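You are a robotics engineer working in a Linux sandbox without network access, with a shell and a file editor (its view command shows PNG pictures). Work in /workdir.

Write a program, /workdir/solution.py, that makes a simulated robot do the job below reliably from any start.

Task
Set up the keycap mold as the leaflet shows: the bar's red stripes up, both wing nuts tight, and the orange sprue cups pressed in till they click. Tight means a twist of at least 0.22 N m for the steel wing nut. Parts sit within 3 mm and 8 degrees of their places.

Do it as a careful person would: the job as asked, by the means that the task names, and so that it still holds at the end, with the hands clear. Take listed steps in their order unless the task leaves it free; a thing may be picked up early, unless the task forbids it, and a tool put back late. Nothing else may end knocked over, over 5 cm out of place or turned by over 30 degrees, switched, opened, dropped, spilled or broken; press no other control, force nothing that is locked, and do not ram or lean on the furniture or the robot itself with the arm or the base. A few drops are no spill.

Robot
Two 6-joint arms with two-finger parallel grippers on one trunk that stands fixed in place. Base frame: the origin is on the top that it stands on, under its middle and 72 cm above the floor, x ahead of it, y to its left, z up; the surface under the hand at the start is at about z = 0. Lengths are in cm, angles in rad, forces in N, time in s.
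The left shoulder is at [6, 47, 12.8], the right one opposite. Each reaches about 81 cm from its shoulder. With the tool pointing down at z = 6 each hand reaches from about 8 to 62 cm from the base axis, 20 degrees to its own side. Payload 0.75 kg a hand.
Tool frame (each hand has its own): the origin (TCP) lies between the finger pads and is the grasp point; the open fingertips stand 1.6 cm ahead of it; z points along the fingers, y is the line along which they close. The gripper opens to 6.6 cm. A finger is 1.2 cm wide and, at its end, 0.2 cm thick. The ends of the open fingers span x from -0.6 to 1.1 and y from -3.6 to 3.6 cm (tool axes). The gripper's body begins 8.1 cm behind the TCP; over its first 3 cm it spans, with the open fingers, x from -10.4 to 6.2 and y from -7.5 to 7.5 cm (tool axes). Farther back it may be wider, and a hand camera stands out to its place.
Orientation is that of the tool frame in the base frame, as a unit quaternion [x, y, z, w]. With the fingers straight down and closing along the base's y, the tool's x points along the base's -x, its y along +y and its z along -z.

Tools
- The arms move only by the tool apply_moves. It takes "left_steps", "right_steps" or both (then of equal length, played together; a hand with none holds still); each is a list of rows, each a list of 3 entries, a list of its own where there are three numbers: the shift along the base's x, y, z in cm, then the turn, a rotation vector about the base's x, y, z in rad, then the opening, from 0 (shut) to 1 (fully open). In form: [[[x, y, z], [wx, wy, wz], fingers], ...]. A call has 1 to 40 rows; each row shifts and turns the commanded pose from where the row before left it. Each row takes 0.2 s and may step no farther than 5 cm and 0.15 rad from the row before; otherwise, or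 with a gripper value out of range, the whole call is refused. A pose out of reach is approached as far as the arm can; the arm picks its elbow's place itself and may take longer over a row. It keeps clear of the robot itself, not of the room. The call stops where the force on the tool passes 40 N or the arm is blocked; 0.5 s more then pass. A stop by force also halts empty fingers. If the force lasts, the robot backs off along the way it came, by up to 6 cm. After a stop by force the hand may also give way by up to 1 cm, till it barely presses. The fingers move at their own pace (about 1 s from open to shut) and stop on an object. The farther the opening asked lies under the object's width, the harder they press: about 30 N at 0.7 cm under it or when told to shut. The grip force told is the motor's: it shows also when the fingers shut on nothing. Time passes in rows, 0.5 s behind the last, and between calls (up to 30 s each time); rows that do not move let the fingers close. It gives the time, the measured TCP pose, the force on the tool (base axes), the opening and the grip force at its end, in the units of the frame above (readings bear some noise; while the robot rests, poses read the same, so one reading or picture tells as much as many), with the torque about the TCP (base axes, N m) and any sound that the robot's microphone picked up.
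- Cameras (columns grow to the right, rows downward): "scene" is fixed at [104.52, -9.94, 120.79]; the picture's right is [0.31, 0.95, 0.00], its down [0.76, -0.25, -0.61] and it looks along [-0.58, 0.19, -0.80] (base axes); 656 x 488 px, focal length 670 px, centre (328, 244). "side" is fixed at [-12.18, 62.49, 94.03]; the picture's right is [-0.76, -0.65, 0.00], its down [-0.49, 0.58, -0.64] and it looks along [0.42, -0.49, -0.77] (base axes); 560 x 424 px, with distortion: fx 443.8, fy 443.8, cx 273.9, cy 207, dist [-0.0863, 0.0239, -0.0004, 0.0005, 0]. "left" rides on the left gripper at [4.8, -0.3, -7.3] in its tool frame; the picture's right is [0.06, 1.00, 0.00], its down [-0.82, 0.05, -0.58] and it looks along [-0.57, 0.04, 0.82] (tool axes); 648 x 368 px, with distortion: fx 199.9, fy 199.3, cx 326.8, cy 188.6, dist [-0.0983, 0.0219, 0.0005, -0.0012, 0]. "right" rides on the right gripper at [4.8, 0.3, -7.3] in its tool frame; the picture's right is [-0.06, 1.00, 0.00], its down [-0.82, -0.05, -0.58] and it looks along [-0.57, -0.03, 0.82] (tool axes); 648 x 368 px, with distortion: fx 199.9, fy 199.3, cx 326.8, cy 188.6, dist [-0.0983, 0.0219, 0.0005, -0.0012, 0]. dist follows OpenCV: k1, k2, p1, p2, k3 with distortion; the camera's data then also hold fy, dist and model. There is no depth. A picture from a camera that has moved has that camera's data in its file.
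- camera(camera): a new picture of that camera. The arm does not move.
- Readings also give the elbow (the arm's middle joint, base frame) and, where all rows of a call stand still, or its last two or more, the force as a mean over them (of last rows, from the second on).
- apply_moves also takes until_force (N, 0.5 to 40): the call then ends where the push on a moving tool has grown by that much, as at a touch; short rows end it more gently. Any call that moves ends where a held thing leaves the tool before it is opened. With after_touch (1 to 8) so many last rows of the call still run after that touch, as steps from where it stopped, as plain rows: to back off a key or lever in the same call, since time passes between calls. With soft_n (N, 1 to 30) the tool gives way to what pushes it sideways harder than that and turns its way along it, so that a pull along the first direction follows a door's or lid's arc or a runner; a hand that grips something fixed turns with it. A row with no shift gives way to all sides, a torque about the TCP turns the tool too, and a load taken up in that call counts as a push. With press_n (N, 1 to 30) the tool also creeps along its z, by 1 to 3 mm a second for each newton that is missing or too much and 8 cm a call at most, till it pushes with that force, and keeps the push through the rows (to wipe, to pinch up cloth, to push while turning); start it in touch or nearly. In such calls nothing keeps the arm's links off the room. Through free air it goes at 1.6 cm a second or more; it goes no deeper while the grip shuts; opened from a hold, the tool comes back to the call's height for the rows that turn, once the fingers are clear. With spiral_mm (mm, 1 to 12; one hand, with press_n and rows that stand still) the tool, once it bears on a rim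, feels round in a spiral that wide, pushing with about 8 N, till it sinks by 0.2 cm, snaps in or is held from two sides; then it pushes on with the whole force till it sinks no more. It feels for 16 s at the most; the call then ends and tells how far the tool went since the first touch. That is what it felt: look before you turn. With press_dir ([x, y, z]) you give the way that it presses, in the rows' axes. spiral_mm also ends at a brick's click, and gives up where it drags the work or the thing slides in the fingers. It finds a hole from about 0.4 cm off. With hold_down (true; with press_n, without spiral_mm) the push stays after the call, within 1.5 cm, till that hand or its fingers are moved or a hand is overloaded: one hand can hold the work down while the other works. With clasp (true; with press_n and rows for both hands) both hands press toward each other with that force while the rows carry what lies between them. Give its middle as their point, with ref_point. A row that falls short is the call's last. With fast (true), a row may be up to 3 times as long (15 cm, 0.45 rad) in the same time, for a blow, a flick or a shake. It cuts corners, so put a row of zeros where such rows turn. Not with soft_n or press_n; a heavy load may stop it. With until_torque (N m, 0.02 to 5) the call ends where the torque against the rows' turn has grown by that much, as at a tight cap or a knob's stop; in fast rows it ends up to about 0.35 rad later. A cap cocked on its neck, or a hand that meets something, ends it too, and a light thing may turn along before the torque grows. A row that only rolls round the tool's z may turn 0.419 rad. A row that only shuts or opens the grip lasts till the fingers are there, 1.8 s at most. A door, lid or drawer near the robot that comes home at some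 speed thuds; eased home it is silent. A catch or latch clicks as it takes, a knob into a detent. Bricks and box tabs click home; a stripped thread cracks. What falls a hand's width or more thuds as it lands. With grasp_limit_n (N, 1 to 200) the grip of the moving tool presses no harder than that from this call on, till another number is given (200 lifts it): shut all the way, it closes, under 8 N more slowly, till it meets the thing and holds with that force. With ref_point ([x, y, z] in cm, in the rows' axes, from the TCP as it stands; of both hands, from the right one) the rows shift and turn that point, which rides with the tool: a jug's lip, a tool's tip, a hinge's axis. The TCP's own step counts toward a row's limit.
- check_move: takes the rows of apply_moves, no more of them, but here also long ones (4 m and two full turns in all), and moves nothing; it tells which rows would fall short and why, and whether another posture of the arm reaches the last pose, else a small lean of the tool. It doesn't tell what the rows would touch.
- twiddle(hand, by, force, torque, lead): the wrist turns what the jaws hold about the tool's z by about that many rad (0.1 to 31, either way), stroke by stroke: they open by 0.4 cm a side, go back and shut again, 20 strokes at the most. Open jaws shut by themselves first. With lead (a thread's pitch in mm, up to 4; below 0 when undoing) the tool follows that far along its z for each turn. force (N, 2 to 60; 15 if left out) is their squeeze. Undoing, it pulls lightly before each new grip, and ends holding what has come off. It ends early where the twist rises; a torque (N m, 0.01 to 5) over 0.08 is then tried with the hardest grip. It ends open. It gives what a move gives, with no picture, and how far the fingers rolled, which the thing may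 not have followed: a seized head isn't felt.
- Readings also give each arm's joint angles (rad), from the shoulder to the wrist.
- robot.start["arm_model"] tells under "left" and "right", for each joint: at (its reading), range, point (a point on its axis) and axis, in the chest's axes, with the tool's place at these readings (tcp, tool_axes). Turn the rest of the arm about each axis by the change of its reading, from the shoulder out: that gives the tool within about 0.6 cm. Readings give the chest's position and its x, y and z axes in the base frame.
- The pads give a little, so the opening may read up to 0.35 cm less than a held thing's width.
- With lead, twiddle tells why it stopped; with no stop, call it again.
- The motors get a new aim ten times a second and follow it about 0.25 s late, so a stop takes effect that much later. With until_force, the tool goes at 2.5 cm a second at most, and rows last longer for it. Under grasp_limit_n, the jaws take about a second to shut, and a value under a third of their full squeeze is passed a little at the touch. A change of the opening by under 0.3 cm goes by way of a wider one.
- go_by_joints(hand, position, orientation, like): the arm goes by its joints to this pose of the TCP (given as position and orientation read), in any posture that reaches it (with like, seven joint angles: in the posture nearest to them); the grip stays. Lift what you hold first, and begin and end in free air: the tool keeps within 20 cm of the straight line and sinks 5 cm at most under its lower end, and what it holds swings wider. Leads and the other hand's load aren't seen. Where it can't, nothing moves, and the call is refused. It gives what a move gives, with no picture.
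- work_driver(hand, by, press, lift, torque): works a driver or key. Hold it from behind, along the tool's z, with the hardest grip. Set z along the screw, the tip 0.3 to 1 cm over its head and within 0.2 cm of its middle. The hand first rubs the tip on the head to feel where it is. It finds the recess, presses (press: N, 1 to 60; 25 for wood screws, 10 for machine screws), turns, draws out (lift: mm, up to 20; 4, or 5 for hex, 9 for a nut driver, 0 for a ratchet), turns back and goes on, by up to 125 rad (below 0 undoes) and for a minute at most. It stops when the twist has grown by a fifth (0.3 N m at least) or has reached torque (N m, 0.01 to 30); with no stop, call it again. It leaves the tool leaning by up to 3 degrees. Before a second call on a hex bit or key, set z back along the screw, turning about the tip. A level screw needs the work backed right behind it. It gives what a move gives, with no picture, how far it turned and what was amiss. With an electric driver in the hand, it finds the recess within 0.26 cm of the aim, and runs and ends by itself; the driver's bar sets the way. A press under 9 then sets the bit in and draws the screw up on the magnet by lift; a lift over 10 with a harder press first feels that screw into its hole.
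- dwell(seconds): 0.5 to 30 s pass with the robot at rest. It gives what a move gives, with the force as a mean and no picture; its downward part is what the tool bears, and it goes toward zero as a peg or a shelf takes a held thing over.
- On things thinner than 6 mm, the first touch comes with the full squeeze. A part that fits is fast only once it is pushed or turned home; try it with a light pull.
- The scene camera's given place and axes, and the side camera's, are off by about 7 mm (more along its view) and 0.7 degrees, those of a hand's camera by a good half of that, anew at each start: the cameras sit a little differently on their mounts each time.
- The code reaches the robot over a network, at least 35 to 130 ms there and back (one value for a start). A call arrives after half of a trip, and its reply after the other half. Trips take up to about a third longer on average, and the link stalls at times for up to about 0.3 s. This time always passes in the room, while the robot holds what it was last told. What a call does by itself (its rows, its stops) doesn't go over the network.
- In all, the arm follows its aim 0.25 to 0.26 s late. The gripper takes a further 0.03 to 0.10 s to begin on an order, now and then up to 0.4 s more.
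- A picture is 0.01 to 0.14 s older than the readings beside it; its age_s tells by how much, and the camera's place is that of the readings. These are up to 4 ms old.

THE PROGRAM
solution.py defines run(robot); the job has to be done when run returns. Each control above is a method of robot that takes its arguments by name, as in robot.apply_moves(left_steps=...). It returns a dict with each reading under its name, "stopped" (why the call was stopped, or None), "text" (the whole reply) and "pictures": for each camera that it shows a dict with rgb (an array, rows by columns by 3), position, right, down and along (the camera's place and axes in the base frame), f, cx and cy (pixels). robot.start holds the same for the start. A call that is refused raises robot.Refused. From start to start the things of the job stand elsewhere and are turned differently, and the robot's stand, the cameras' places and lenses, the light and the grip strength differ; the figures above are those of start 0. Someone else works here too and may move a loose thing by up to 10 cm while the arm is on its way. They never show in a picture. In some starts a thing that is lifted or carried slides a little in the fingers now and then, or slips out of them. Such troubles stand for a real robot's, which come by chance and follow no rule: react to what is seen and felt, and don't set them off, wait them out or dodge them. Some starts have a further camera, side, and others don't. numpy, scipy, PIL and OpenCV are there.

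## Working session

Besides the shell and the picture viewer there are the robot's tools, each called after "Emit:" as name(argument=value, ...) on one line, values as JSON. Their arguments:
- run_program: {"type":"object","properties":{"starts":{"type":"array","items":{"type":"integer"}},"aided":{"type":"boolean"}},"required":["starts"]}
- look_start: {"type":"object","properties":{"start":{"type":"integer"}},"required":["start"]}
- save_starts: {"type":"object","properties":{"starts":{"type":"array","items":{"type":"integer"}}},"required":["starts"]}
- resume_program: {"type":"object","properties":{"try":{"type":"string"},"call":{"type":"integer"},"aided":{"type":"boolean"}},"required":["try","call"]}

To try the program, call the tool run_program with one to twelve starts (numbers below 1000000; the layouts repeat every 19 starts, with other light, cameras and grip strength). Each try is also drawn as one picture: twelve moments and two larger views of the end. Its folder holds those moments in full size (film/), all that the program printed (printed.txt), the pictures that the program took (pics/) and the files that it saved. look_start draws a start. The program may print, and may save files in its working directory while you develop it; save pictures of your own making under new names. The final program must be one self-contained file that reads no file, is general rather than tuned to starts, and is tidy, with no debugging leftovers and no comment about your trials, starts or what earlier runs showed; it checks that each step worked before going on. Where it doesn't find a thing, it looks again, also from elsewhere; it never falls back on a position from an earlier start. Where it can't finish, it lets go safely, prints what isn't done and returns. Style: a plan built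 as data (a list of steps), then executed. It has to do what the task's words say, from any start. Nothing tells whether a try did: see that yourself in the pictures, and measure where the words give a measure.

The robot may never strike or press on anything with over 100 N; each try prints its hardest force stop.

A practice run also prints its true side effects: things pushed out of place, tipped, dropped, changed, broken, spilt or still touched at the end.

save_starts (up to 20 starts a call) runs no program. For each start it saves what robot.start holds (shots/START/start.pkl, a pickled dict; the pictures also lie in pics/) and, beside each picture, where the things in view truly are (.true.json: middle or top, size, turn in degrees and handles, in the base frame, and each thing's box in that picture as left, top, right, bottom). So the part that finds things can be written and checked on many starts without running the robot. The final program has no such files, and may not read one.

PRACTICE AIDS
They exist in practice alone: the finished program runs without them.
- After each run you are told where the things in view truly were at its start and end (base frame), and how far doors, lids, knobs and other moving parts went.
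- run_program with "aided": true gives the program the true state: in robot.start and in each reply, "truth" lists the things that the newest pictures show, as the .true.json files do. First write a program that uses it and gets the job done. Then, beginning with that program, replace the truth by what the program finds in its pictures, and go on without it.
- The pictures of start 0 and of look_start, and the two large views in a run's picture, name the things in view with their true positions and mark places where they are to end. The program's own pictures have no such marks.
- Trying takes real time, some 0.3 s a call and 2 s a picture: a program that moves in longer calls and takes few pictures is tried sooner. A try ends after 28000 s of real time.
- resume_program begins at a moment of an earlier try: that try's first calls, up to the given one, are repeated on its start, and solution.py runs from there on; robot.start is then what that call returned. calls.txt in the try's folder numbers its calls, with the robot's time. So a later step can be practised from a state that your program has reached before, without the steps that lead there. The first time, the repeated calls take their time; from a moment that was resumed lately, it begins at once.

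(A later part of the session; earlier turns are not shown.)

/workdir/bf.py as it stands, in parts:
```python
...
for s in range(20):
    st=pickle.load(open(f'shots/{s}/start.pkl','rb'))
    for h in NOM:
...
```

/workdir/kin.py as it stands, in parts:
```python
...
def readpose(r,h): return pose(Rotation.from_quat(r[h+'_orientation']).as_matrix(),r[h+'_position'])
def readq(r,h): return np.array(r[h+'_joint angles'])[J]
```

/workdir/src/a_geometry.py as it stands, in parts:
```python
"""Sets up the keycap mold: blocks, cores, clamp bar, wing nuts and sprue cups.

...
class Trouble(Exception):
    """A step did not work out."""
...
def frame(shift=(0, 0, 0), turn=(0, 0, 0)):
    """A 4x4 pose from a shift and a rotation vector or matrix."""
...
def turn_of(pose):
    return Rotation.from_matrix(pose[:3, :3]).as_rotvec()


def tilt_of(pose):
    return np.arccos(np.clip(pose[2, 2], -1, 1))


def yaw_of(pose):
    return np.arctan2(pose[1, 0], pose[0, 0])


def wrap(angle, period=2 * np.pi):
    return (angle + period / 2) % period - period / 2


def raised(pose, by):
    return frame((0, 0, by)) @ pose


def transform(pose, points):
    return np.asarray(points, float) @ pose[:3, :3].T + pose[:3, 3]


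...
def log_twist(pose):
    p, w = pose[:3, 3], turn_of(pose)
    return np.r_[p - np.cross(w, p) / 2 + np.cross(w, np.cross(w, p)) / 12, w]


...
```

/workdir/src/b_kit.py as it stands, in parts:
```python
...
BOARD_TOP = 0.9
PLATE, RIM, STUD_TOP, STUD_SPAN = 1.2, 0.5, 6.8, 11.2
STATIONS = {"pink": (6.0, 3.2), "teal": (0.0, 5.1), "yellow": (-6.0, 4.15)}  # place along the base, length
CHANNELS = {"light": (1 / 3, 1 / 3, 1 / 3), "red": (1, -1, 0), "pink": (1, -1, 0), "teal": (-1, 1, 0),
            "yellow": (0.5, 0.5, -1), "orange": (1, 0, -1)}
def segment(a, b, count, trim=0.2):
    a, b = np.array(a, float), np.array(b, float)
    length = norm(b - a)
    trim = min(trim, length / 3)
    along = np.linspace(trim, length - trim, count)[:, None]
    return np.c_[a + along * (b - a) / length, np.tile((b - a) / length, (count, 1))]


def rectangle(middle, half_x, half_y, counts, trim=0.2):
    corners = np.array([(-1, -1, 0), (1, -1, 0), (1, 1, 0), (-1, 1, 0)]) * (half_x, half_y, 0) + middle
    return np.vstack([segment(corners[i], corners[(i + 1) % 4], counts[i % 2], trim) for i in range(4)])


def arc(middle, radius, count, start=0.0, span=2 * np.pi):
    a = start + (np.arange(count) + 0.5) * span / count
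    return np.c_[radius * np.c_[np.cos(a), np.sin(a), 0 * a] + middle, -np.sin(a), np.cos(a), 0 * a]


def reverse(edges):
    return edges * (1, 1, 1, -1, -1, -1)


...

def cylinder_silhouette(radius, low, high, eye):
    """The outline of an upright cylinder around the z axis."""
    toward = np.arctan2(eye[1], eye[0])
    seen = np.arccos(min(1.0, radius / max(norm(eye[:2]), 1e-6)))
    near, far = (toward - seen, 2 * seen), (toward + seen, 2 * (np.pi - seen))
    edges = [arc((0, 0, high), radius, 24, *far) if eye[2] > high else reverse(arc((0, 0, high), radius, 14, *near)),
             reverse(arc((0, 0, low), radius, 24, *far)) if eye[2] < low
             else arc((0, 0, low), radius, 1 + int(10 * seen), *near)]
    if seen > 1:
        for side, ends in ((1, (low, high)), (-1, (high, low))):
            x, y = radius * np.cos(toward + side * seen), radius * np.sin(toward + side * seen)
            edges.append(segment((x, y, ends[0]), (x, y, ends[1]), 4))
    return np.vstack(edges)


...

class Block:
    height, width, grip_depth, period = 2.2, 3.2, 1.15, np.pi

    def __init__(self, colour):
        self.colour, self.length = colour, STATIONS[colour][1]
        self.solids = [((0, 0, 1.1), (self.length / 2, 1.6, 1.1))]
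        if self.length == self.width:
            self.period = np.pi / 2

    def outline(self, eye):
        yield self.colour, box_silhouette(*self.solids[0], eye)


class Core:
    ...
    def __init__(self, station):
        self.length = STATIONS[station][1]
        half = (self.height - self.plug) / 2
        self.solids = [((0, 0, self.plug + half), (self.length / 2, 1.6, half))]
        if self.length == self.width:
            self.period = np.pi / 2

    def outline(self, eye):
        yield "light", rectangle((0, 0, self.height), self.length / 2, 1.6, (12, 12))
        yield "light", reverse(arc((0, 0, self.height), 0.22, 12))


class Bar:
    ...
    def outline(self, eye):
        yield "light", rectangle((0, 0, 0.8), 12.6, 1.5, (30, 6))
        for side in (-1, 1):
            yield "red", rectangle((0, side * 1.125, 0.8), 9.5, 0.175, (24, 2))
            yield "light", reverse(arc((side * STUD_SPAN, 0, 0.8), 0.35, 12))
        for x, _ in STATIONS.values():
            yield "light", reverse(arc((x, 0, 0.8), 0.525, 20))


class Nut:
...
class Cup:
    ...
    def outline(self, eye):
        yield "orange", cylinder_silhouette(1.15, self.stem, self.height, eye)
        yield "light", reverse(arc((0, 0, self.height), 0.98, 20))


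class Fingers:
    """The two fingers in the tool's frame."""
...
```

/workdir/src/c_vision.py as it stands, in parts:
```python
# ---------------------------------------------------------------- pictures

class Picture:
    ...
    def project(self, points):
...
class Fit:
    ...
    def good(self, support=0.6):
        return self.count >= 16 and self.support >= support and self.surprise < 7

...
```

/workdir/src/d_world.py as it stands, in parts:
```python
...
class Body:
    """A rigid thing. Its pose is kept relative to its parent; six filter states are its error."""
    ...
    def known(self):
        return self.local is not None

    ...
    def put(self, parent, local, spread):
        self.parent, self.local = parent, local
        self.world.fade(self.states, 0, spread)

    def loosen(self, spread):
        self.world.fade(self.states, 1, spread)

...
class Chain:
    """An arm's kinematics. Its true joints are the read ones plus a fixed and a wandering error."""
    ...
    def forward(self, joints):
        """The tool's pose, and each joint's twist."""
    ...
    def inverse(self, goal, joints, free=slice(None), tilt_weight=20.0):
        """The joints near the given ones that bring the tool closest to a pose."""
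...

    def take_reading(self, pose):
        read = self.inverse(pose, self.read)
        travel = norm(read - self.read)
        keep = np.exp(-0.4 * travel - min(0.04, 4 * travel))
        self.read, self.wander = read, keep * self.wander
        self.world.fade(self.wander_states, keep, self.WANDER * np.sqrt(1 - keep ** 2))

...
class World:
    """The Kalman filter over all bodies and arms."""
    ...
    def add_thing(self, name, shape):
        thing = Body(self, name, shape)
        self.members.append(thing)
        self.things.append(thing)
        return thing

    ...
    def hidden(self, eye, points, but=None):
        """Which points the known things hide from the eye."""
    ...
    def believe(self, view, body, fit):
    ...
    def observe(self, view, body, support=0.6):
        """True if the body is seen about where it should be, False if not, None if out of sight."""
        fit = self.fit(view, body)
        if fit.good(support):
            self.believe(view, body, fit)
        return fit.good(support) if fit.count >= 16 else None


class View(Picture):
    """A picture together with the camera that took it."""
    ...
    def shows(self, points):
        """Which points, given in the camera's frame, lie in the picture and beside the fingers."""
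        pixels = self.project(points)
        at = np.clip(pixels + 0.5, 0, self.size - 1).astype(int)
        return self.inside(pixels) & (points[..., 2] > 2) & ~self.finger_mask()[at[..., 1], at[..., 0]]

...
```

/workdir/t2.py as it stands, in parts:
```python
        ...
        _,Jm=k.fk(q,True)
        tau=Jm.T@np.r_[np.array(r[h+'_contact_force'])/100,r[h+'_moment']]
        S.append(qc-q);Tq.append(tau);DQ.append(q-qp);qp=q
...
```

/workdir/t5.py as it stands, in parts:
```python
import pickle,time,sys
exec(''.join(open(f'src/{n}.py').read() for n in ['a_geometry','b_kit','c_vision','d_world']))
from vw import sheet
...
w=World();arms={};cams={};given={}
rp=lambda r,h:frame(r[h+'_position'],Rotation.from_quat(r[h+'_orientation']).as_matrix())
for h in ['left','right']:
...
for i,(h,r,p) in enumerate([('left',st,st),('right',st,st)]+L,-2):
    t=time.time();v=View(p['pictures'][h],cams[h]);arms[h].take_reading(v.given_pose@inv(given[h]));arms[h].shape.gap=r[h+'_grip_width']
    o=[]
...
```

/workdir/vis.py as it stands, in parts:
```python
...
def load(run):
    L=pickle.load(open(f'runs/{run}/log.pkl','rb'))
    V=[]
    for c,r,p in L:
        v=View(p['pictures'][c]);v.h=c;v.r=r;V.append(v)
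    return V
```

View /workdir/v/b.png

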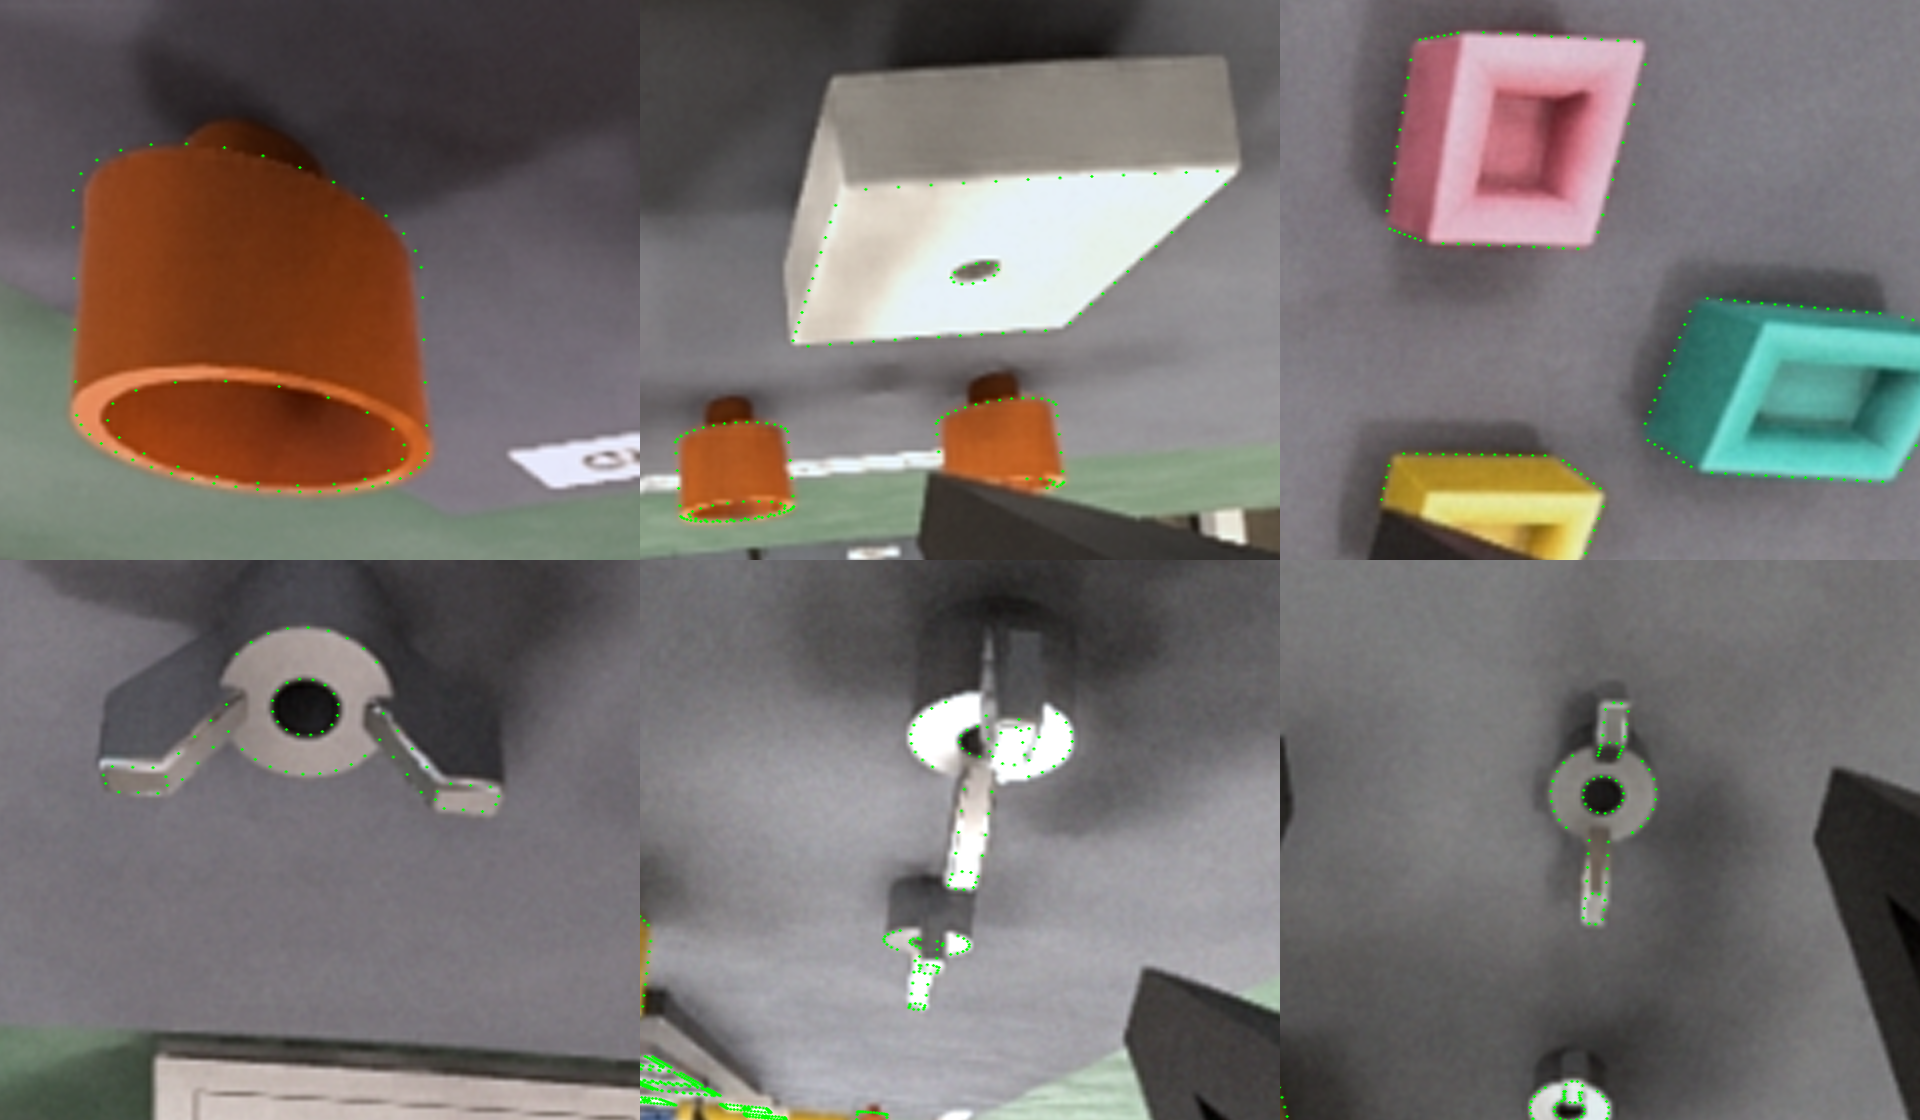

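```bash
cd /workdir; df -h . | tail -1; python3 - <<'E'
import re
s=open('src/b_kit.py').read()
s=s.replace('''STATIONS = {"pink": (6.0, 3.2), "teal": (0.0, 5.1), "yellow": (-6.0, 4.15)}  # place along the base, length
''','''STATIONS = (-6.0, 0.0, 6.0)
LENGTHS = {"pink": 3.2, "yellow": 4.15, "teal": 5.1}
''')
a=s.index('def cylinder_silhouette');b=s.index('class Block')
s=s[:a]+'''def cone_silhouette(low, high, eye):
    """The outline of a cut cone around the z axis; low and high are its ends' (radius, z)."""
    toward = np.arctan2(eye[1], eye[0])
    radius = low[0] + (high[0] - low[0]) * (eye[2] - low[1]) / (high[1] - low[1])
    seen = np.arccos(np.clip(radius / max(norm(eye[:2]), 1e-6), -1, 1))
    near, far = (toward - seen, 2 * seen), (toward + seen, 2 * (np.pi - seen))
    top, bottom = ((0, 0, high[1]), high[0]), ((0, 0, low[1]), low[0])
    edges = [arc(*top, 24, *far) if eye[2] > high[1] else reverse(arc(*top, 14, *near)),
             reverse(arc(*bottom, 20, *far)) if eye[2] < low[1] else arc(*bottom, 1 + int(10 * seen), *near)]
    if 1 < seen < 2:
        for side, ends in ((1, (low, high)), (-1, (high, low))):
            x, y = np.cos(toward + side * seen), np.sin(toward + side * seen)
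            edges.append(segment(*[(r * x, r * y, z) for r, z in ends], 4))
    return np.vstack(edges)


class Base:
    """The clamp base. A coloured tag beside each of its pockets tells which block goes there."""

    def __init__(self, colours):
        self.stations = dict(zip(colours, STATIONS))
        self.solids = [((0, 0, PLATE / 2), (13, 3.6, PLATE / 2))]
        self.solids += [((x, 0, STUD_TOP / 2), (0.35, 0.35, STUD_TOP / 2)) for x in (-STUD_SPAN, STUD_SPAN)]
        self.solids += [((x, 0, PLATE + RIM / 2), (LENGTHS[colour] / 2 + 0.38, 1.98, RIM / 2))
                        for colour, x in self.stations.items()]

    def outline(self, eye):
        for colour, x in self.stations.items():
            yield colour, rectangle((x, 2.8, PLATE), 1.2, 0.4, (8, 4))
            yield "light", rectangle((x, 0, PLATE + RIM), LENGTHS[colour] / 2 + 0.375, 1.975, (10, 8), 0.45)
            yield "light", reverse(rectangle((x, 0, PLATE + RIM), LENGTHS[colour] / 2 + 0.07, 1.67, (10, 8)))


'''+s[b:]
s=s.replace('STATIONS[colour][1]','LENGTHS[colour]').replace('STATIONS[station][1]','LENGTHS[station]').replace('for x, _ in STATIONS.values()','for x in STATIONS')
s=s.replace('cylinder_silhouette(1.15, self.stem, self.height, eye)','cone_silhouette((1.05, self.stem), (1.15, self.height), eye)').replace('0.98, 20','0.97, 20').replace('0.22, 12','0.2, 12')
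open('src/b_kit.py','w').write(s)
E
cat > src/e_find.py <<'E'
# ---------------------------------------------------------------- finding things

class TopView:
    """A view redrawn as a map of the level plane at some height."""
    SCALE, CORNER, CELLS = 5, np.array([4.0, -56.0]), (280, 560)
    HUES = {"pink": (345, 22, 0.14), "red": (2, 14, 0.3), "teal": (166, 20, 0.3), "yellow": (50, 14, 0.3),
            "orange": (21, 13, 0.5)}  # hue, its leeway, least saturation

    def __init__(self, view, height):
        places = np.stack(np.indices(self.CELLS), -1) / self.SCALE + self.CORNER
        points = transform(inv(view.camera.pose), np.dstack([places, np.full(self.CELLS, height)]))
        above = view.camera.pose[2, 3] - height
        self.valid = view.shows(points) & (norm(points, axis=2) < 1.9 * above)
        rgb = cv2.remap(view.rgb, view.project(points).astype(np.float32), None, cv2.INTER_LINEAR)
        self.hue, self.saturation, _ = cv2.split(cv2.cvtColor(cv2.blur(rgb, (3, 3)), cv2.COLOR_RGB2HSV))
        self.light = rgb.mean(2)
        filled = np.where(self.valid, self.light, 120).clip(1, 255).astype(np.uint8)
        self.contrast = self.light / cv2.medianBlur(filled, 15) - 1

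    def mask(self, colour):
        if colour == "white":
            return self.valid & (self.light > 165) & (self.saturation < 0.2)
        if colour == "steel":
            return self.valid & (abs(self.contrast) > 0.22) & (self.saturation < 0.3)
        if colour == "board":
            return self.valid & (abs(self.contrast) < 0.2) & (self.saturation < 0.16) & (abs(self.light - 112) < 55)
        hue, leeway, saturation = self.HUES[colour]
        return (self.valid & (abs(wrap(self.hue - hue, 360)) < leeway) & (self.saturation > saturation)
                & (self.light > 40))

    def blobs(self, colour, least, most, bridge=0.6):
        """Middle and heading of the patches of a colour whose area lies between least and most."""
        kernel = cv2.getStructuringElement(cv2.MORPH_ELLIPSE, (int(bridge * self.SCALE) | 1,) * 2)
        mask = cv2.morphologyEx(self.mask(colour).astype(np.uint8), cv2.MORPH_CLOSE, kernel)
        count, labels, stats, _ = cv2.connectedComponentsWithStats(mask)
        for label in range(1, count):
            if least < stats[label, cv2.CC_STAT_AREA] / self.SCALE ** 2 < most:
                places = np.argwhere(labels == label) / self.SCALE + self.CORNER
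                long_way = np.linalg.eigh(np.cov(places.T))[1][:, 1]
                yield places.mean(0), np.arctan2(long_way[1], long_way[0])


def level(place, z, yaw):
    return frame((place[0], place[1], z), (0, 0, yaw))


def base_guesses(view):
    """Bases that would explain three differently coloured tags in a row."""
    top = TopView(view, BOARD_TOP + PLATE)
    tags = {colour: [place for place, _ in top.blobs(colour, 0.8, 4.5)] for colour in LENGTHS}
    for colours in itertools.permutations(LENGTHS):
        for a, b, c in itertools.product(*[tags[colour] for colour in colours]):
            if abs(norm(c - a) - 12) < 3 and norm(a + c - 2 * b) < 1.5:
                yaw = np.arctan2(c[1] - a[1], c[0] - a[0])
                yield Base(colours), level(b, BOARD_TOP, yaw) @ frame((0, -2.8, 0))


def part_guesses(view, part):
    """Poses of a loose part that would explain a patch of its colour where nothing else is known."""
    shape = part.shape
    if isinstance(shape, Bar):
        for place, yaw in TopView(view, BOARD_TOP + 1.6).blobs("red", 15, 90, bridge=3):
            yield level(place, BOARD_TOP + 0.8, yaw), (2, 0.4, 0.4, 0.01, 0.005, 0.04)
        return
    top, area = TopView(view, BOARD_TOP + 0.7 * shape.height), shape.length * shape.width
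    for place, yaw in top.blobs(shape.colour, (0.08 if isinstance(shape, Nut) else 0.45) * area, 2.6 * area):
        pose = level(place, BOARD_TOP, yaw)
        if not part.world.hidden(view.camera.pose[:3, 3], transform(pose, [(0, 0, 0.7 * shape.height)]), part)[0]:
            if clearance(part.world, [place], but=part)[0] > 0.8:
                for turn in np.arange(0, shape.period - 0.1, np.pi / 4):
                    yield pose @ frame(turn=(0, 0, turn)), (0.6, 0.6, 0.02, 0.004, 0.004, 0.25)


def clearance(world, places, but=None, above=-np.inf):
    """How far places on the board are from the known things that reach above some height."""
    result = np.full(len(places), 99.0)
    for thing in world.things:
        if thing.known and thing is not but:
            pose = thing.pose
            for middle, half in thing.shape.solids:
                centre = transform(pose, middle)
                if centre[2] + abs(pose[2, :3]) @ half > above:
                    own = (np.array(places)[:, :2] - centre[:2]) @ pose[:2, :3]
                    result = np.minimum(result, norm(np.maximum(abs(own) - half, 0), axis=1))
    return result


def find_base(view, base):
    best = None
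    for shape, pose in base_guesses(view):
        base.shape = shape
        base.put(None, pose, (1.5, 1.5, 0.01, 0.001, 0.001, 0.08))
        fit = base.world.fit(view, base)
        if fit.good(0.75) and fit.count > 150 and (best is None or fit.support > best[0].support):
            best = fit, shape, pose
    base.local = None
    if best:
        fit, base.shape, pose = best
        base.put(None, pose, (1.5, 1.5, 0.01, 0.001, 0.001, 0.08))
        base.world.believe(view, base, fit)
    return base.known


def find_part(view, part):
    best = None
    for pose, spread in part_guesses(view, part):
        part.put(None, pose, spread)
        fit = part.world.fit(view, part)
        whole = sum(len(edges) for _, edges in part.shape.outline(inv(fit.pose)[:3, 3]))
        if fit.good(0.8) and fit.count > 0.75 * whole and (best is None or fit.support > best[0].support):
            best = fit, pose, spread
    part.local = None
    if best:
        part.put(None, *best[1:])
        part.world.believe(view, part, best[0])
    return part.known


E
cat > t6.py <<'E'
import pickle,time,sys,json
exec(''.join(open(f'src/{n}.py').read() for n in ['a_geometry','b_kit','c_vision','d_world','e_find']))
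np.set_printoptions(precision=2,suppress=True,linewidth=200)
rp=lambda r,h:frame(r[h+'_position'],Rotation.from_quat(r[h+'_orientation']).as_matrix())
TR=[('base',None,27.2,1.5,90),('bar',Bar(),18.7,1.5,90),('pink',Block('pink'),22.2,20.5,-86),('teal',Block('teal'),26.2,29,-89),('yel',Block('yellow'),30.2,22.5,-87),('cs',Core('pink'),29.7,-25.5,-93),('cl',Core('teal'),21.7,-18.5,-89),('cm',Core('yellow'),29.2,-17.5,-91),('n',Nut(),38.2,24.5,0),('n',Nut(),38.2,31.5,0),('c',Cup(),38.2,-22.5,0),('c',Cup(),38.2,-27.8,0),('c',Cup(),38.2,-33.1,0)]
for s in range(20):
    st=pickle.load(open(f'shots/{s}/start.pkl','rb'));t=time.time()
    w=World();V=[]
    for h in ['left','right']:
        a=Chain(w,h,st);c=Body(w,h);w.members+=[a,c]
        v=View(st['pictures'][h],c);c.put(a,inv(rp(st,h))@v.given_pose,[.3,.3,.45,.005,.005,.005]);V.append(v)
    for n,sh,*_ in TR: w.add_thing(n,sh)
    o=[]
    for v in V: assert w.observe(v,v.camera.parent)
    b=w.things[0];G=[]
    for v in V:
        if find_base(v,b): G=[v]+[u for u in V if u is not v and w.observe(u,b,.75)];break
    for p,tr in zip(w.things,TR):
        if p is not b: any(find_part(v,p) for v in G)
        if not p.known: o.append(p.name+' --');continue
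        T=level((27.2,1.5),.9,np.pi/2)@inv(b.pose)@p.pose if p is not b else b.pose
        e=min(norm(T[:2,3]-x[2:4]) for x in TR if x[0]==tr[0]);a=np.degrees(wrap(yaw_of(T)-np.radians(tr[4]),getattr(p.shape,'period',2*np.pi)))
        o.append('%s %.1f/%.0f'%(p.name,e,a))
    print(s,len(G),'%.1fs'%(time.time()-t),' | '.join(o))
E
OMP_NUM_THREADS=1 python3 t6.py
```

```text
/dev/vda        252G  1.7G   80G   2% /
0 2 3.9s base 0.9/2 | bar -- | pink 0.1/-3 | teal 0.3/-0 | yel 0.2/0 | cs 0.1/1 | cl 0.1/-0 | cm 0.0/0 | n 0.5/2 | n 0.4/-0 | c 0.1/-5 | c 0.1/3 | c 0.0/7
1 2 6.0s base 0.5/-2 | bar -- | pink -- | teal 0.1/0 | yel 0.0/0 | cs 0.2/-0 | cl 0.1/-0 | cm 0.1/-0 | n 0.1/-1 | n 0.0/0 | c 0.1/-2 | c 0.2/1 | c --
2 2 3.9s base 0.4/-1 | bar 0.1/0 | pink 0.0/0 | teal 0.1/-0 | yel 0.1/0 | cs 0.2/0 | cl 7.6/-2 | cm -- | n 0.1/2 | n 0.1/0 | c 0.1/-2 | c 0.0/-3 | c --
3 2 3.4s base 0.4/0 | bar -- | pink -- | teal 0.1/-0 | yel 0.0/-0 | cs 0.1/-0 | cl 7.6/-2 | cm -- | n 0.3/1 | n 0.2/0 | c 0.2/-4 | c 0.2/4 | c 0.0/3
4 2 6.5s base 1.1/-3 | bar -- | pink 0.0/-0 | teal 0.1/-0 | yel 0.1/0 | cs 0.2/-0 | cl 0.1/-0 | cm 0.1/-0 | n 0.2/0 | n 0.3/0 | c 0.2/5 | c 0.1/7 | c 0.4/-3
5 2 4.2s base 0.5/1 | bar -- | pink 0.1/-3 | teal 0.1/0 | yel 0.1/-1 | cs 0.1/0 | cl 7.7/-2 | cm -- | n 0.2/1 | n 0.3/1 | c 0.1/-2 | c 0.1/-1 | c 0.1/-5
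6 0 0.2s base -- | bar -- | pink -- | teal -- | yel -- | cs -- | cl -- | cm -- | n -- | n -- | c -- | c -- | c --
7 2 4.5s base 0.4/0 | bar -- | pink 0.0/-1 | teal 0.1/-0 | yel 0.1/-1 | cs 0.1/1 | cl 0.1/-0 | cm 0.1/0 | n 0.3/2 | n 0.2/1 | c 0.2/7 | c 0.1/-6 | c 0.1/-4
8 2 4.3s base 0.3/-1 | bar -- | pink -- | teal 0.0/0 | yel 0.0/-1 | cs 0.3/-0 | cl -- | cm 0.1/-0 | n 0.1/1 | n 0.1/1 | c 0.1/-3 | c 0.1/-3 | c 0.1/-3
9 2 5.3s base 0.7/-1 | bar -- | pink -- | teal 0.0/-0 | yel 0.2/-0 | cs 0.1/-1 | cl 7.6/-2 | cm -- | n 0.2/0 | n 0.4/2 | c 0.2/-3 | c 0.1/-3 | c 0.1/-0
10 0 0.2s base -- | bar -- | pink -- | teal -- | yel -- | cs -- | cl -- | cm -- | n -- | n -- | c -- | c -- | c --
11 2 3.3s base 0.3/-0 | bar -- | pink 0.1/-1 | teal 0.0/0 | yel 0.0/-1 | cs 0.2/0 | cl 7.7/-2 | cm -- | n 0.1/0 | n 0.2/0 | c 0.1/-2 | c 0.1/3 | c 0.1/-6
12 2 4.4s base 0.4/-0 | bar -- | pink -- | teal 0.0/-0 | yel 0.0/-1 | cs 0.2/0 | cl 7.7/-2 | cm -- | n 0.2/1 | n 0.2/1 | c 0.3/-4 | c 0.2/-3 | c 0.2/-1
13 2 5.5s base 1.2/-4 | bar 0.1/0 | pink 0.1/-0 | teal 0.1/0 | yel 0.1/0 | cs 0.2/-0 | cl 0.1/-0 | cm 0.1/-0 | n 0.1/-3 | n 0.1/-8 | c 0.1/-4 | c 0.1/-4 | c 0.1/-2
14 2 3.8s base 0.4/-1 | bar -- | pink 0.1/-3 | teal 0.1/0 | yel 0.1/-0 | cs 0.3/0 | cl 0.2/-0 | cm 0.2/0 | n 0.0/-2 | n 0.1/-4 | c 0.4/3 | c 0.3/1 | c 0.2/1
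15 2 3.3s base 0.5/1 | bar -- | pink -- | teal 0.1/0 | yel 0.1/-0 | cs 0.2/0 | cl 7.6/-2 | cm -- | n 0.2/0 | n 0.1/0 | c 0.1/-3 | c 0.1/1 | c 0.3/6
16 0 0.2s base -- | bar -- | pink -- | teal -- | yel -- | cs -- | cl -- | cm -- | n -- | n -- | c -- | c -- | c --
17 2 4.9s base 0.4/1 | bar -- | pink -- | teal 0.1/-0 | yel 0.1/-0 | cs 0.2/0 | cl -- | cm 0.1/-0 | n 0.3/1 | n 0.2/1 | c 0.2/-2 | c 0.1/-1 | c 0.2/7
18 2 4.3s base 0.4/-1 | bar -- | pink -- | teal 0.1/0 | yel 0.1/-0 | cs 0.2/-0 | cl 7.7/-2 | cm -- | n 0.2/1 | n 0.1/1 | c 0.1/-3 | c 0.1/-4 | c 0.0/-5
19 0 0.2s base -- | bar -- | pink -- | teal -- | yel -- | cs -- | cl -- | cm -- | n -- | n -- | c -- | c -- | c --
```

```bash
cd /workdir; sed -i 's/if fit.good(0.8) and fit.count > 0.75/if fit.good(0.9 if isinstance(part.shape, Core) else 0.8) and fit.count > 0.75/' src/e_find.py
cat > src/f_arm.py <<'E'
# ---------------------------------------------------------------- moving an arm

DOWN = frame(turn=(0, np.pi, 0))
FULL_GAP = 6.6


def reported_pose(reply, name):
    return frame(reply[name + "_position"], Rotation.from_quat(reply[name + "_orientation"]).as_rotvec())


def tip_of(tool):
    return transform(tool, (0, 0, Fingers.TIP))


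class Arm(Chain):
    """Drives an arm. A joint stays put till its aim leads it by a dead band, so the aims are sent that far ahead."""
    DEAD_BAND = np.array([0.005, 0.011, 0.010, 0.004, 0.0025, 0.0055])
    FINE = [1, 3, 4, 5]  # shoulder and wrist: small moves leave waist and elbow held by their friction

    def __init__(self, robot, world, name):
        super().__init__(world, name, robot.start)
        self.robot, self.reply = robot, robot.start
        self.command = reported_pose(robot.start, name)
        self.mount = inv(self.command) @ Picture(robot.start["pictures"][name]).given_pose
        self.camera = Body(world, name + " camera")
        self.camera.put(self, self.mount, (0.3, 0.3, 0.45, 0.005, 0.005, 0.005))
        world.members += [self, self.camera]
        self.aim, self.band, self.sure = self.read.copy(), self.DEAD_BAND.copy(), np.zeros(6, bool)
        self.gap = self.shape.gap = robot.start[name + "_grip_width"]
        self.side = np.sign(self.points[1, 1])

    def posture(self, goal):
        """Elbow-up joints for a pose and how much room they leave, which is below zero out of reach."""
        way, start = goal[:2, 3] - self.points[1, :2], self.tool[:2, 3] - self.points[1, :2]
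        seed = self.zero.copy()
        seed[0] += wrap(np.arctan2(way[1], way[0]) - np.arctan2(start[1], start[0])) * self.axes[0, 2]
        pose, twists = self.forward(seed)
        seed[5] += wrap(yaw_of(goal) - yaw_of(pose)) * twists[5, 5]
        joints = wrap(self.inverse(goal, seed))
        if norm(self.forward(joints)[0] - goal) > 0.02:
            return joints, -1.0
        return joints, min(joints[2] - 0.7, *(joints - self.limits[:, 0] - 0.1), *(self.limits[:, 1] - joints - 0.1))

    def path(self, goals, stride):
        """Joints along straight lines through some poses, slowing toward the end."""
        result, joints = [], self.joints
        for goal in goals:
            begin, end = self.forward(joints)[0], self.posture(goal)[0]
            length = max(norm(goal[:3, 3] - begin[:3, 3]), 20 * abs(end - joints).max(),
                         28 * norm(turn_of(goal @ inv(begin))), 1e-6)
            left = [0.0]
            while left[-1] < length:
                left.append(left[-1] + (min(stride, 0.25 + left[-1]) if goal is goals[-1] else stride))
            for share in 1 - np.array(left[-2::-1]) / left[-1]:
                between = joints + share * (end - joints)
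                pose = self.forward(between)[0]
                pose[:3, 3] = begin[:3, 3] + share * (goal[:3, 3] - begin[:3, 3])
                result.append(self.inverse(pose, between))
            joints = end
        return result

    def move(self, *goals, stride=3.5, gap=None):
        self.follow(self.path(goals, stride), gap)

    def nudge(self, goal, gap=None, touching=False, stride=0.3):
        """A short, slow and exact move of the fingertips."""
        begin = self.joints
        end = self.inverse(goal, begin, self.FINE, tilt_weight=0.0)
        count = max(2, int(np.ceil(abs((end - begin) * (50, 50, 30, 20, 20, 5)).max() / stride)))
        self.follow(np.linspace(begin, end, count + 1)[1:], gap, touching)

    def set_gap(self, gap):
        self.follow([self.joints], gap, touching=True)
        return self.shape.gap

    def follow(self, path, gap=None, touching=False):
        self.gap = self.gap if gap is None else float(np.clip(gap, 0, FULL_GAP))
        rows, before, resting, way = [], self.read, self.read, np.zeros(6)
        for joints in np.array(path) - self.error:
            moving = abs(joints - resting) > np.where((joints - resting) * way > 0, 0, 0.0012)
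            way = np.where(moving, np.sign(joints - resting), way)
            resting = np.where(moving, joints, resting)
            self.aim = np.where(moving, joints + way * self.band, self.aim)
            rows += self.rows_to(self.forward(self.aim)[0])
        for first in range(0, len(rows), 40):
            self.send(rows[first:first + 40])
        if not touching:
            self.learn_friction(np.where(abs(self.read - before) > 0.003, way, 0))

    def rows_to(self, command):
        shift, turn = command[:3, 3] - self.command[:3, 3], turn_of(command @ inv(self.command))
        count = int(max(norm(shift) / 4.9, norm(turn) / 0.148)) + 1
        self.command = command
        return [[(shift / count).tolist(), (turn / count).tolist(), self.gap / FULL_GAP]] * count

    def send(self, rows, **options):
        self.note(self.robot.apply_moves(**{self.name + "_steps": rows}, **options))
        if options or self.reply["stopped"]:
            self.aim, self.command = self.read.copy(), self.forward(self.read)[0]
            self.sure[:] = False
        if self.reply["stopped"] and not options:
            raise Trouble(f"the {self.name} arm was stopped: {self.reply['stopped']}")

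    def note(self, reply):
        self.reply, self.shape.gap = reply, reply[self.name + "_grip_width"]
        self.take_reading(reported_pose(reply, self.name), np.array(reply[self.name + "_joint angles"])[self.JOINTS])

    def learn_friction(self, way):
        """From where the joints came to rest, learns their dead bands and where the robot's aim really is."""
        lead = self.aim - self.read
        miss = np.where(way != 0, lead - way * self.band, lead - np.clip(lead, -self.band - 0.003, self.band + 0.003))
        self.band = np.clip(self.band + 0.15 * self.sure * way * miss, 0.5 * self.DEAD_BAND, 2 * self.DEAD_BAND)
        self.aim = self.aim - np.where(self.sure, 0.5, 1) * miss
        self.command = self.forward(self.aim)[0]
        self.sure |= way != 0

    def look(self):
        view = View(self.robot.camera(camera=self.name)["pictures"][self.name], self.camera)
        self.take_reading(view.given_pose @ inv(self.mount), self.read)
        return view


E
python3 - <<'E'
s=open('/workdir/src/d_world.py').read()
s=s.replace('''def take_reading(self, pose):
        read = self.inverse(pose, self.read)''','''def take_reading(self, pose, roughly):
        read = self.inverse(pose, roughly)''')
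open('/workdir/src/d_world.py','w').write(s)
E
cat > src/g_job.py <<'E'
# ---------------------------------------------------------------- the job

LOOKOUTS = [(25, 12, 21), (34, 26, 17), (21, 27, 17), (36, 8, 18), (20, 5, 18), (40, 36, 20), (26, 40, 20)]
AT_REST = (0.25, 0.25, 0.02, 0.004, 0.004, 0.08)


class Job:
    def __init__(self, robot):
        self.robot, self.world = robot, World()
        self.arms = [Arm(robot, self.world, name) for name in ("left", "right")]
        add = self.world.add_thing
        self.base, self.bar = add("clamp base", None), add("clamp bar", Bar())
        self.blocks = {colour: add(f"{colour} block", Block(colour)) for colour in LENGTHS}
        self.cores = {colour: add(f"core for the {colour} block", Core(colour)) for colour in LENGTHS}
        self.cups = [add(f"sprue cup {i + 1}", Cup()) for i in range(3)]
        self.nuts = [add(f"wing nut {i + 1}", Nut()) for i in range(2)]

    # ---- looking

    def look(self, arm, skip=()):
        """Takes a picture with a hand's camera and notes which of the known things nearby it shows."""
        view = arm.look()
        view.seen = {}
        for thing in self.world.things:
            near = 45 if thing in (self.base, self.bar) else 26
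            if thing.known and thing not in skip and norm(thing.pose[:3, 3] - arm.camera.pose[:3, 3]) < near:
                view.seen[thing] = self.world.observe(view, thing)
        return view

    def lookouts(self, arm):
        return [frame((x, y * arm.side, z)) @ DOWN for x, y, z in LOOKOUTS]

    def calibrate(self, arm):
        """Finds the camera's place from the fingers, and the arm's errors from the base."""
        fingers = False
        for lookout in self.lookouts(arm):
            self.travel(arm, lookout, FULL_GAP)
            view = arm.look()
            fingers = self.world.observe(view, arm, 0.75) or fingers
            if (self.world.observe(view, self.base, 0.75) if self.base.known else find_base(view, self.base)) and fingers:
                return
        raise Trouble(f"the {arm.name} hand's camera does not find the clamp base")

    def survey(self, parts):
        for index, arm in itertools.product(range(len(LOOKOUTS)), self.arms):
            if all(part.known for part in parts):
                return
            self.travel(arm, self.lookouts(arm)[index], FULL_GAP)
            view = self.look(arm)
            for part in self.world.things:
                if not part.known:
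                    find_part(view, part)
        raise Trouble("not found: " + ", ".join(part.name for part in parts if not part.known))

    # ---- moving about

    def load_of(self, arm):
        return next((thing for thing in self.world.things if thing.known and thing.parent is arm), None)

    def travel(self, arm, goal, gap=None):
        """Goes to a pose over whatever lies between, after the other arm has made way."""
        begin, load = arm.pose, self.load_of(arm)
        track = np.linspace(tip_of(begin), tip_of(goal), 40)
        other = self.arms[arm is self.arms[0]]
        if norm((track - other.pose[:3, 3])[:, :2], axis=1).min() < 23 or other.side * other.pose[1, 3] < 11:
            self.travel(other, frame((24, 33 * other.side, 16)) @ DOWN)
        hang = max(0, tip_of(begin)[2] - load.pose[2, 3]) if load else 0
        radius = 13.5 if load is self.bar else 4.5
        height = next(z for z in np.arange(2, 20, 0.25) if clearance(self.world, track, load, z).min() > radius) + 1.5 + hang
        over = [raised(pose, height - tip_of(pose)[2]) for pose in (begin, goal) if tip_of(pose)[2] < height - 0.3]
        arm.move(*over, goal, gap=gap)

    def home_in(self, arm, goal_now, tolerance, must_see=None, tries=5):
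        """Looks and corrects till the fingertips are at a goal that is worked out anew from each picture."""
        for attempt in range(tries + 1):
            view = self.look(arm)
            if must_see and not view.seen.get(must_see):
                raise Trouble(f"the {must_see.name} is not where it was")
            goal = goal_now()
            miss, turn = tip_of(goal) - tip_of(arm.pose), turn_of(goal @ inv(arm.pose))
            print('   miss', miss.round(2), np.degrees(turn).round(1))
            if attempt == tries or (norm(miss * (1, 1, 0.4)) < tolerance and abs(turn[2]) < 0.015 and norm(turn) < 0.03):
                return
            if norm(miss[:2]) > 0.35 or norm(turn[:2]) > 0.025:
                arm.move(goal, stride=0.5)
            else:
                arm.nudge(goal)

    # ---- picking and placing

    def grips(self, part):
        """Tool poses, in a part's frame, that hold it from above; the later ones lean more."""
        shape = part.shape
        for lean in (0,) if isinstance(shape, (Nut, Bar)) else (0, 0.14, -0.14, 0.28, -0.28):
            yield (frame((0, 0, shape.height - shape.grip_depth), (0, lean, 0)) @ DOWN
                   @ frame((0 if isinstance(shape, Nut) else -Fingers.MIDDLE, 0, -Fingers.TIP)))

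    def choose(self, part, seat, arms=None):
        """The best arm, grip and turns of the part and its seat (by its symmetry) for bringing it there."""
        options = []
        period = max(part.shape.period, np.pi / 4)
        for arm, grip in itertools.product(arms or self.arms, self.grips(part)):
            def reachable(pose, step, lift):
                turns = [frame(turn=(0, 0, a)) for a in np.arange(0, 6.2, step)]
                found = [(turn, *arm.posture(raised(pose @ turn @ grip, lift))) for turn in turns]
                return [entry for entry in found if entry[2] > 0]
            ends = reachable(seat, np.pi, 3)
            for (a, first, room_a), (b, last, room_b) in itertools.product(ends and reachable(part.pose, period, 5), ends):
                cost = (4 * tilt_of(grip @ DOWN) + 0.3 * abs(first[5] - last[5]) + 0.3 * abs(last[5])
                        + 4 * max(0, 0.35 - min(room_a, room_b)))
                options.append((cost, arm, grip, a, b))
        return min(options, key=lambda option: option[0])[1:] if options else None

    def pick(self, arm, part, grip):
        shape = part.shape
        self.travel(arm, raised(part.pose @ grip, shape.grip_depth + 2), shape.width + 2)
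        part.loosen((0.1, 0.1, 0, 0, 0, 0.03))
        if not self.look(arm).seen.get(part):
            part.local = None
            raise Trouble(f"the {part.name} is not where it was")
        arm.move(part.pose @ grip, stride=1.0)
        self.home_in(arm, lambda: part.pose @ grip, 0.09, must_see=part)
        width = arm.set_gap(shape.width - 1.2)
        print('   width', width, arm.reply[arm.name + '_grip_force'])
        if abs(width - shape.width + 0.15) > 0.4:
            raise Trouble(f"the {part.name} is not in the fingers")
        held = inv(arm.pose) @ part.pose
        held[1, 3] = 0
        part.put(arm, held, (0.1, 0.05, 0.08, 0.02, 0.03, 0.02))

    def place(self, arm, part, seat, hover):
        def goal(height):
            return raised(seat(), height) @ inv(part.local)
        self.travel(arm, goal(hover + 1.0))
        self.look(arm)
        print('   held', log_twist(part.local @ self.grip).round(2))
        arm.move(goal(hover), stride=0.5)
        self.home_in(arm, lambda: goal(hover), 0.05, must_see=part)
        arm.nudge(goal(-0.3), touching=True)
        part.loosen((0.05, 0.01, 0.05, 0.005, 0.03, 0.005))
        self.look(arm)
        print('   down', log_twist(inv(seat()) @ part.pose).round(3), arm.reply[arm.name + '_contact_force'])
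        pose = part.pose
        arm.nudge(raised(arm.pose, 0.08), touching=True, gap=part.shape.width + 1.2)
        part.put(self.base, inv(self.base.pose) @ pose, (0.1, 0.1, 0.1, 0.03, 0.03, 0.03))
        arm.move(raised(arm.pose, 2.5), stride=1.0)
        self.look(arm)
        print('   left', log_twist(inv(seat()) @ part.pose).round(3))

    def mount(self, part, seat, hover):
        arm, grip, a, b = self.choose(part, seat())
        self.grip = grip
        print(part.name, arm.name, np.degrees(tilt_of(grip @ DOWN)).round())
        part.put(None, part.pose @ a, AT_REST)
        self.pick(arm, part, grip)
        self.place(arm, part, lambda: seat() @ b, hover)


def run(robot):
    job = Job(robot)
    for arm in job.arms:
        job.calibrate(arm)
    job.survey(job.world.things)
    for kind in (job.blocks, job.cores):
        for colour, x in sorted(job.base.shape.stations.items(), key=lambda e: e[1] * (1 if kind is job.blocks else -1)):
            for attempt in range(3):
                try:
                    job.survey([kind[colour]])
                    if kind is job.blocks:
                        job.mount(kind[colour], lambda: job.base.pose @ frame((x, 0, PLATE)), RIM + 0.35)
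                    else:
                        job.mount(kind[colour], lambda: job.base.pose @ frame((*job.blocks[colour].local[:2, 3], PLATE + 2.2 - 0.6)), 1.05)
                    break
                except Trouble as trouble:
                    print('TROUBLE', trouble)
E
cat > dev.py <<'E'


# ======== development harness ========
import pickle as _pk, time as _tm, os as _os, traceback as _tb
np.set_printoptions(precision=3, suppress=True, linewidth=200)
_LOG = []; _FOL = []; _D = {'n': 0}
class _Robot:
    def __init__(s, r): s._r = r; s.start = r.start; s.Refused = r.Refused
    def __getattr__(s, n):
        def call(**k):
            r = getattr(s._r, n)(**k); _D['n'] += 1
            _LOG.append((n, k, {a: b for a, b in r.items() if a != 'pictures'}))
            if r.get('t'): _D['t'] = r['t']
            if r.get('truth'): _D['truth'] = r['truth']
            extra = {a: b for a, b in r.items() if b and not a.startswith(('left', 'right', 'chest')) and a not in ('t', 'text', 'truth', 'pictures', 'taken')}
            if extra: print('   >>', _D['n'], n, extra)
            return r
        return call
def _overlay(v, bodies, k=2):
    im = cv2.resize(np.clip(v.rgb, 0, 255).astype('uint8'), None, fx=k, fy=k, interpolation=cv2.INTER_CUBIC)
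    for b in bodies:
        if not b.known: continue
        T = inv(v.camera.pose) @ b.pose
        col = (0, 255, 0) if getattr(v, 'seen', {}).get(b) else (255, 0, 255)
        for p in v.project(transform(T, v.edges(b, T)[1][:, :3])): cv2.circle(im, tuple((((p + .5) * k - .5) * 16).round().astype(int)), 12, col, -1, cv2.LINE_AA, 4)
    return im
_fit = World.fit
def _fit2(s, view, body):
    f = _fit(s, view, body); view.__dict__.setdefault('fits', {})[body.name] = f
    return f
World.fit = _fit2
_look = Job.look
def _short(n): return ''.join(w[:2] for w in n.split() if w not in ('for', 'the'))
def _look2(s, arm, *a, **k):
    v = _look(s, arm, *a, **k); _D['job'] = s
    cv2.imwrite('ov_%03d.jpg' % _D['n'], _overlay(v, s.world.things)[:600, :, ::-1], [1, 88])
    print('   [%d t%.0f] look' % (_D['n'], _D.get('t', 0)), arm.name[0], ' '.join('%s:%d%s' % (_short(n), f.support * 100, ('' if f.surprise < 3.5 else '/%.0f' % f.surprise) + ('' if f.good() else '!')) for n, f in v.__dict__.get('fits', {}).items() if f.count >= 16))
    return v
Job.look = _look2
_follow = Arm.follow
def _follow2(s, path, gap=None, touching=False, **k):
    b = s.read.copy(); want = np.array(path) - s.error; a0 = s.aim.copy(); band = s.band.copy()
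    _follow(s, path, gap, touching, **k)
    _FOL.append(dict(h=s.name, n=_D['n'], before=b, want=want, got=s.read.copy(), aim0=a0, band=band, touching=touching))
Arm.follow = _follow2
_run = run
def run(robot):
    t = _tm.time()
    try: _run(_Robot(robot))
    except Exception: print(_tb.format_exc())
    _pk.dump((_LOG, _FOL), open('dev.pkl', 'wb'))
    print(' ' * 3000 + 'real %.0f' % (_tm.time() - t))
E
cat > mk.sh <<'E'
cat src/[a-g]_*.py > solution.py
[ "$1" = final ] || cat $@ dev.py >> solution.py
python3 -m py_compile solution.py
E
sh mk.sh
```

```text
(no output)
```

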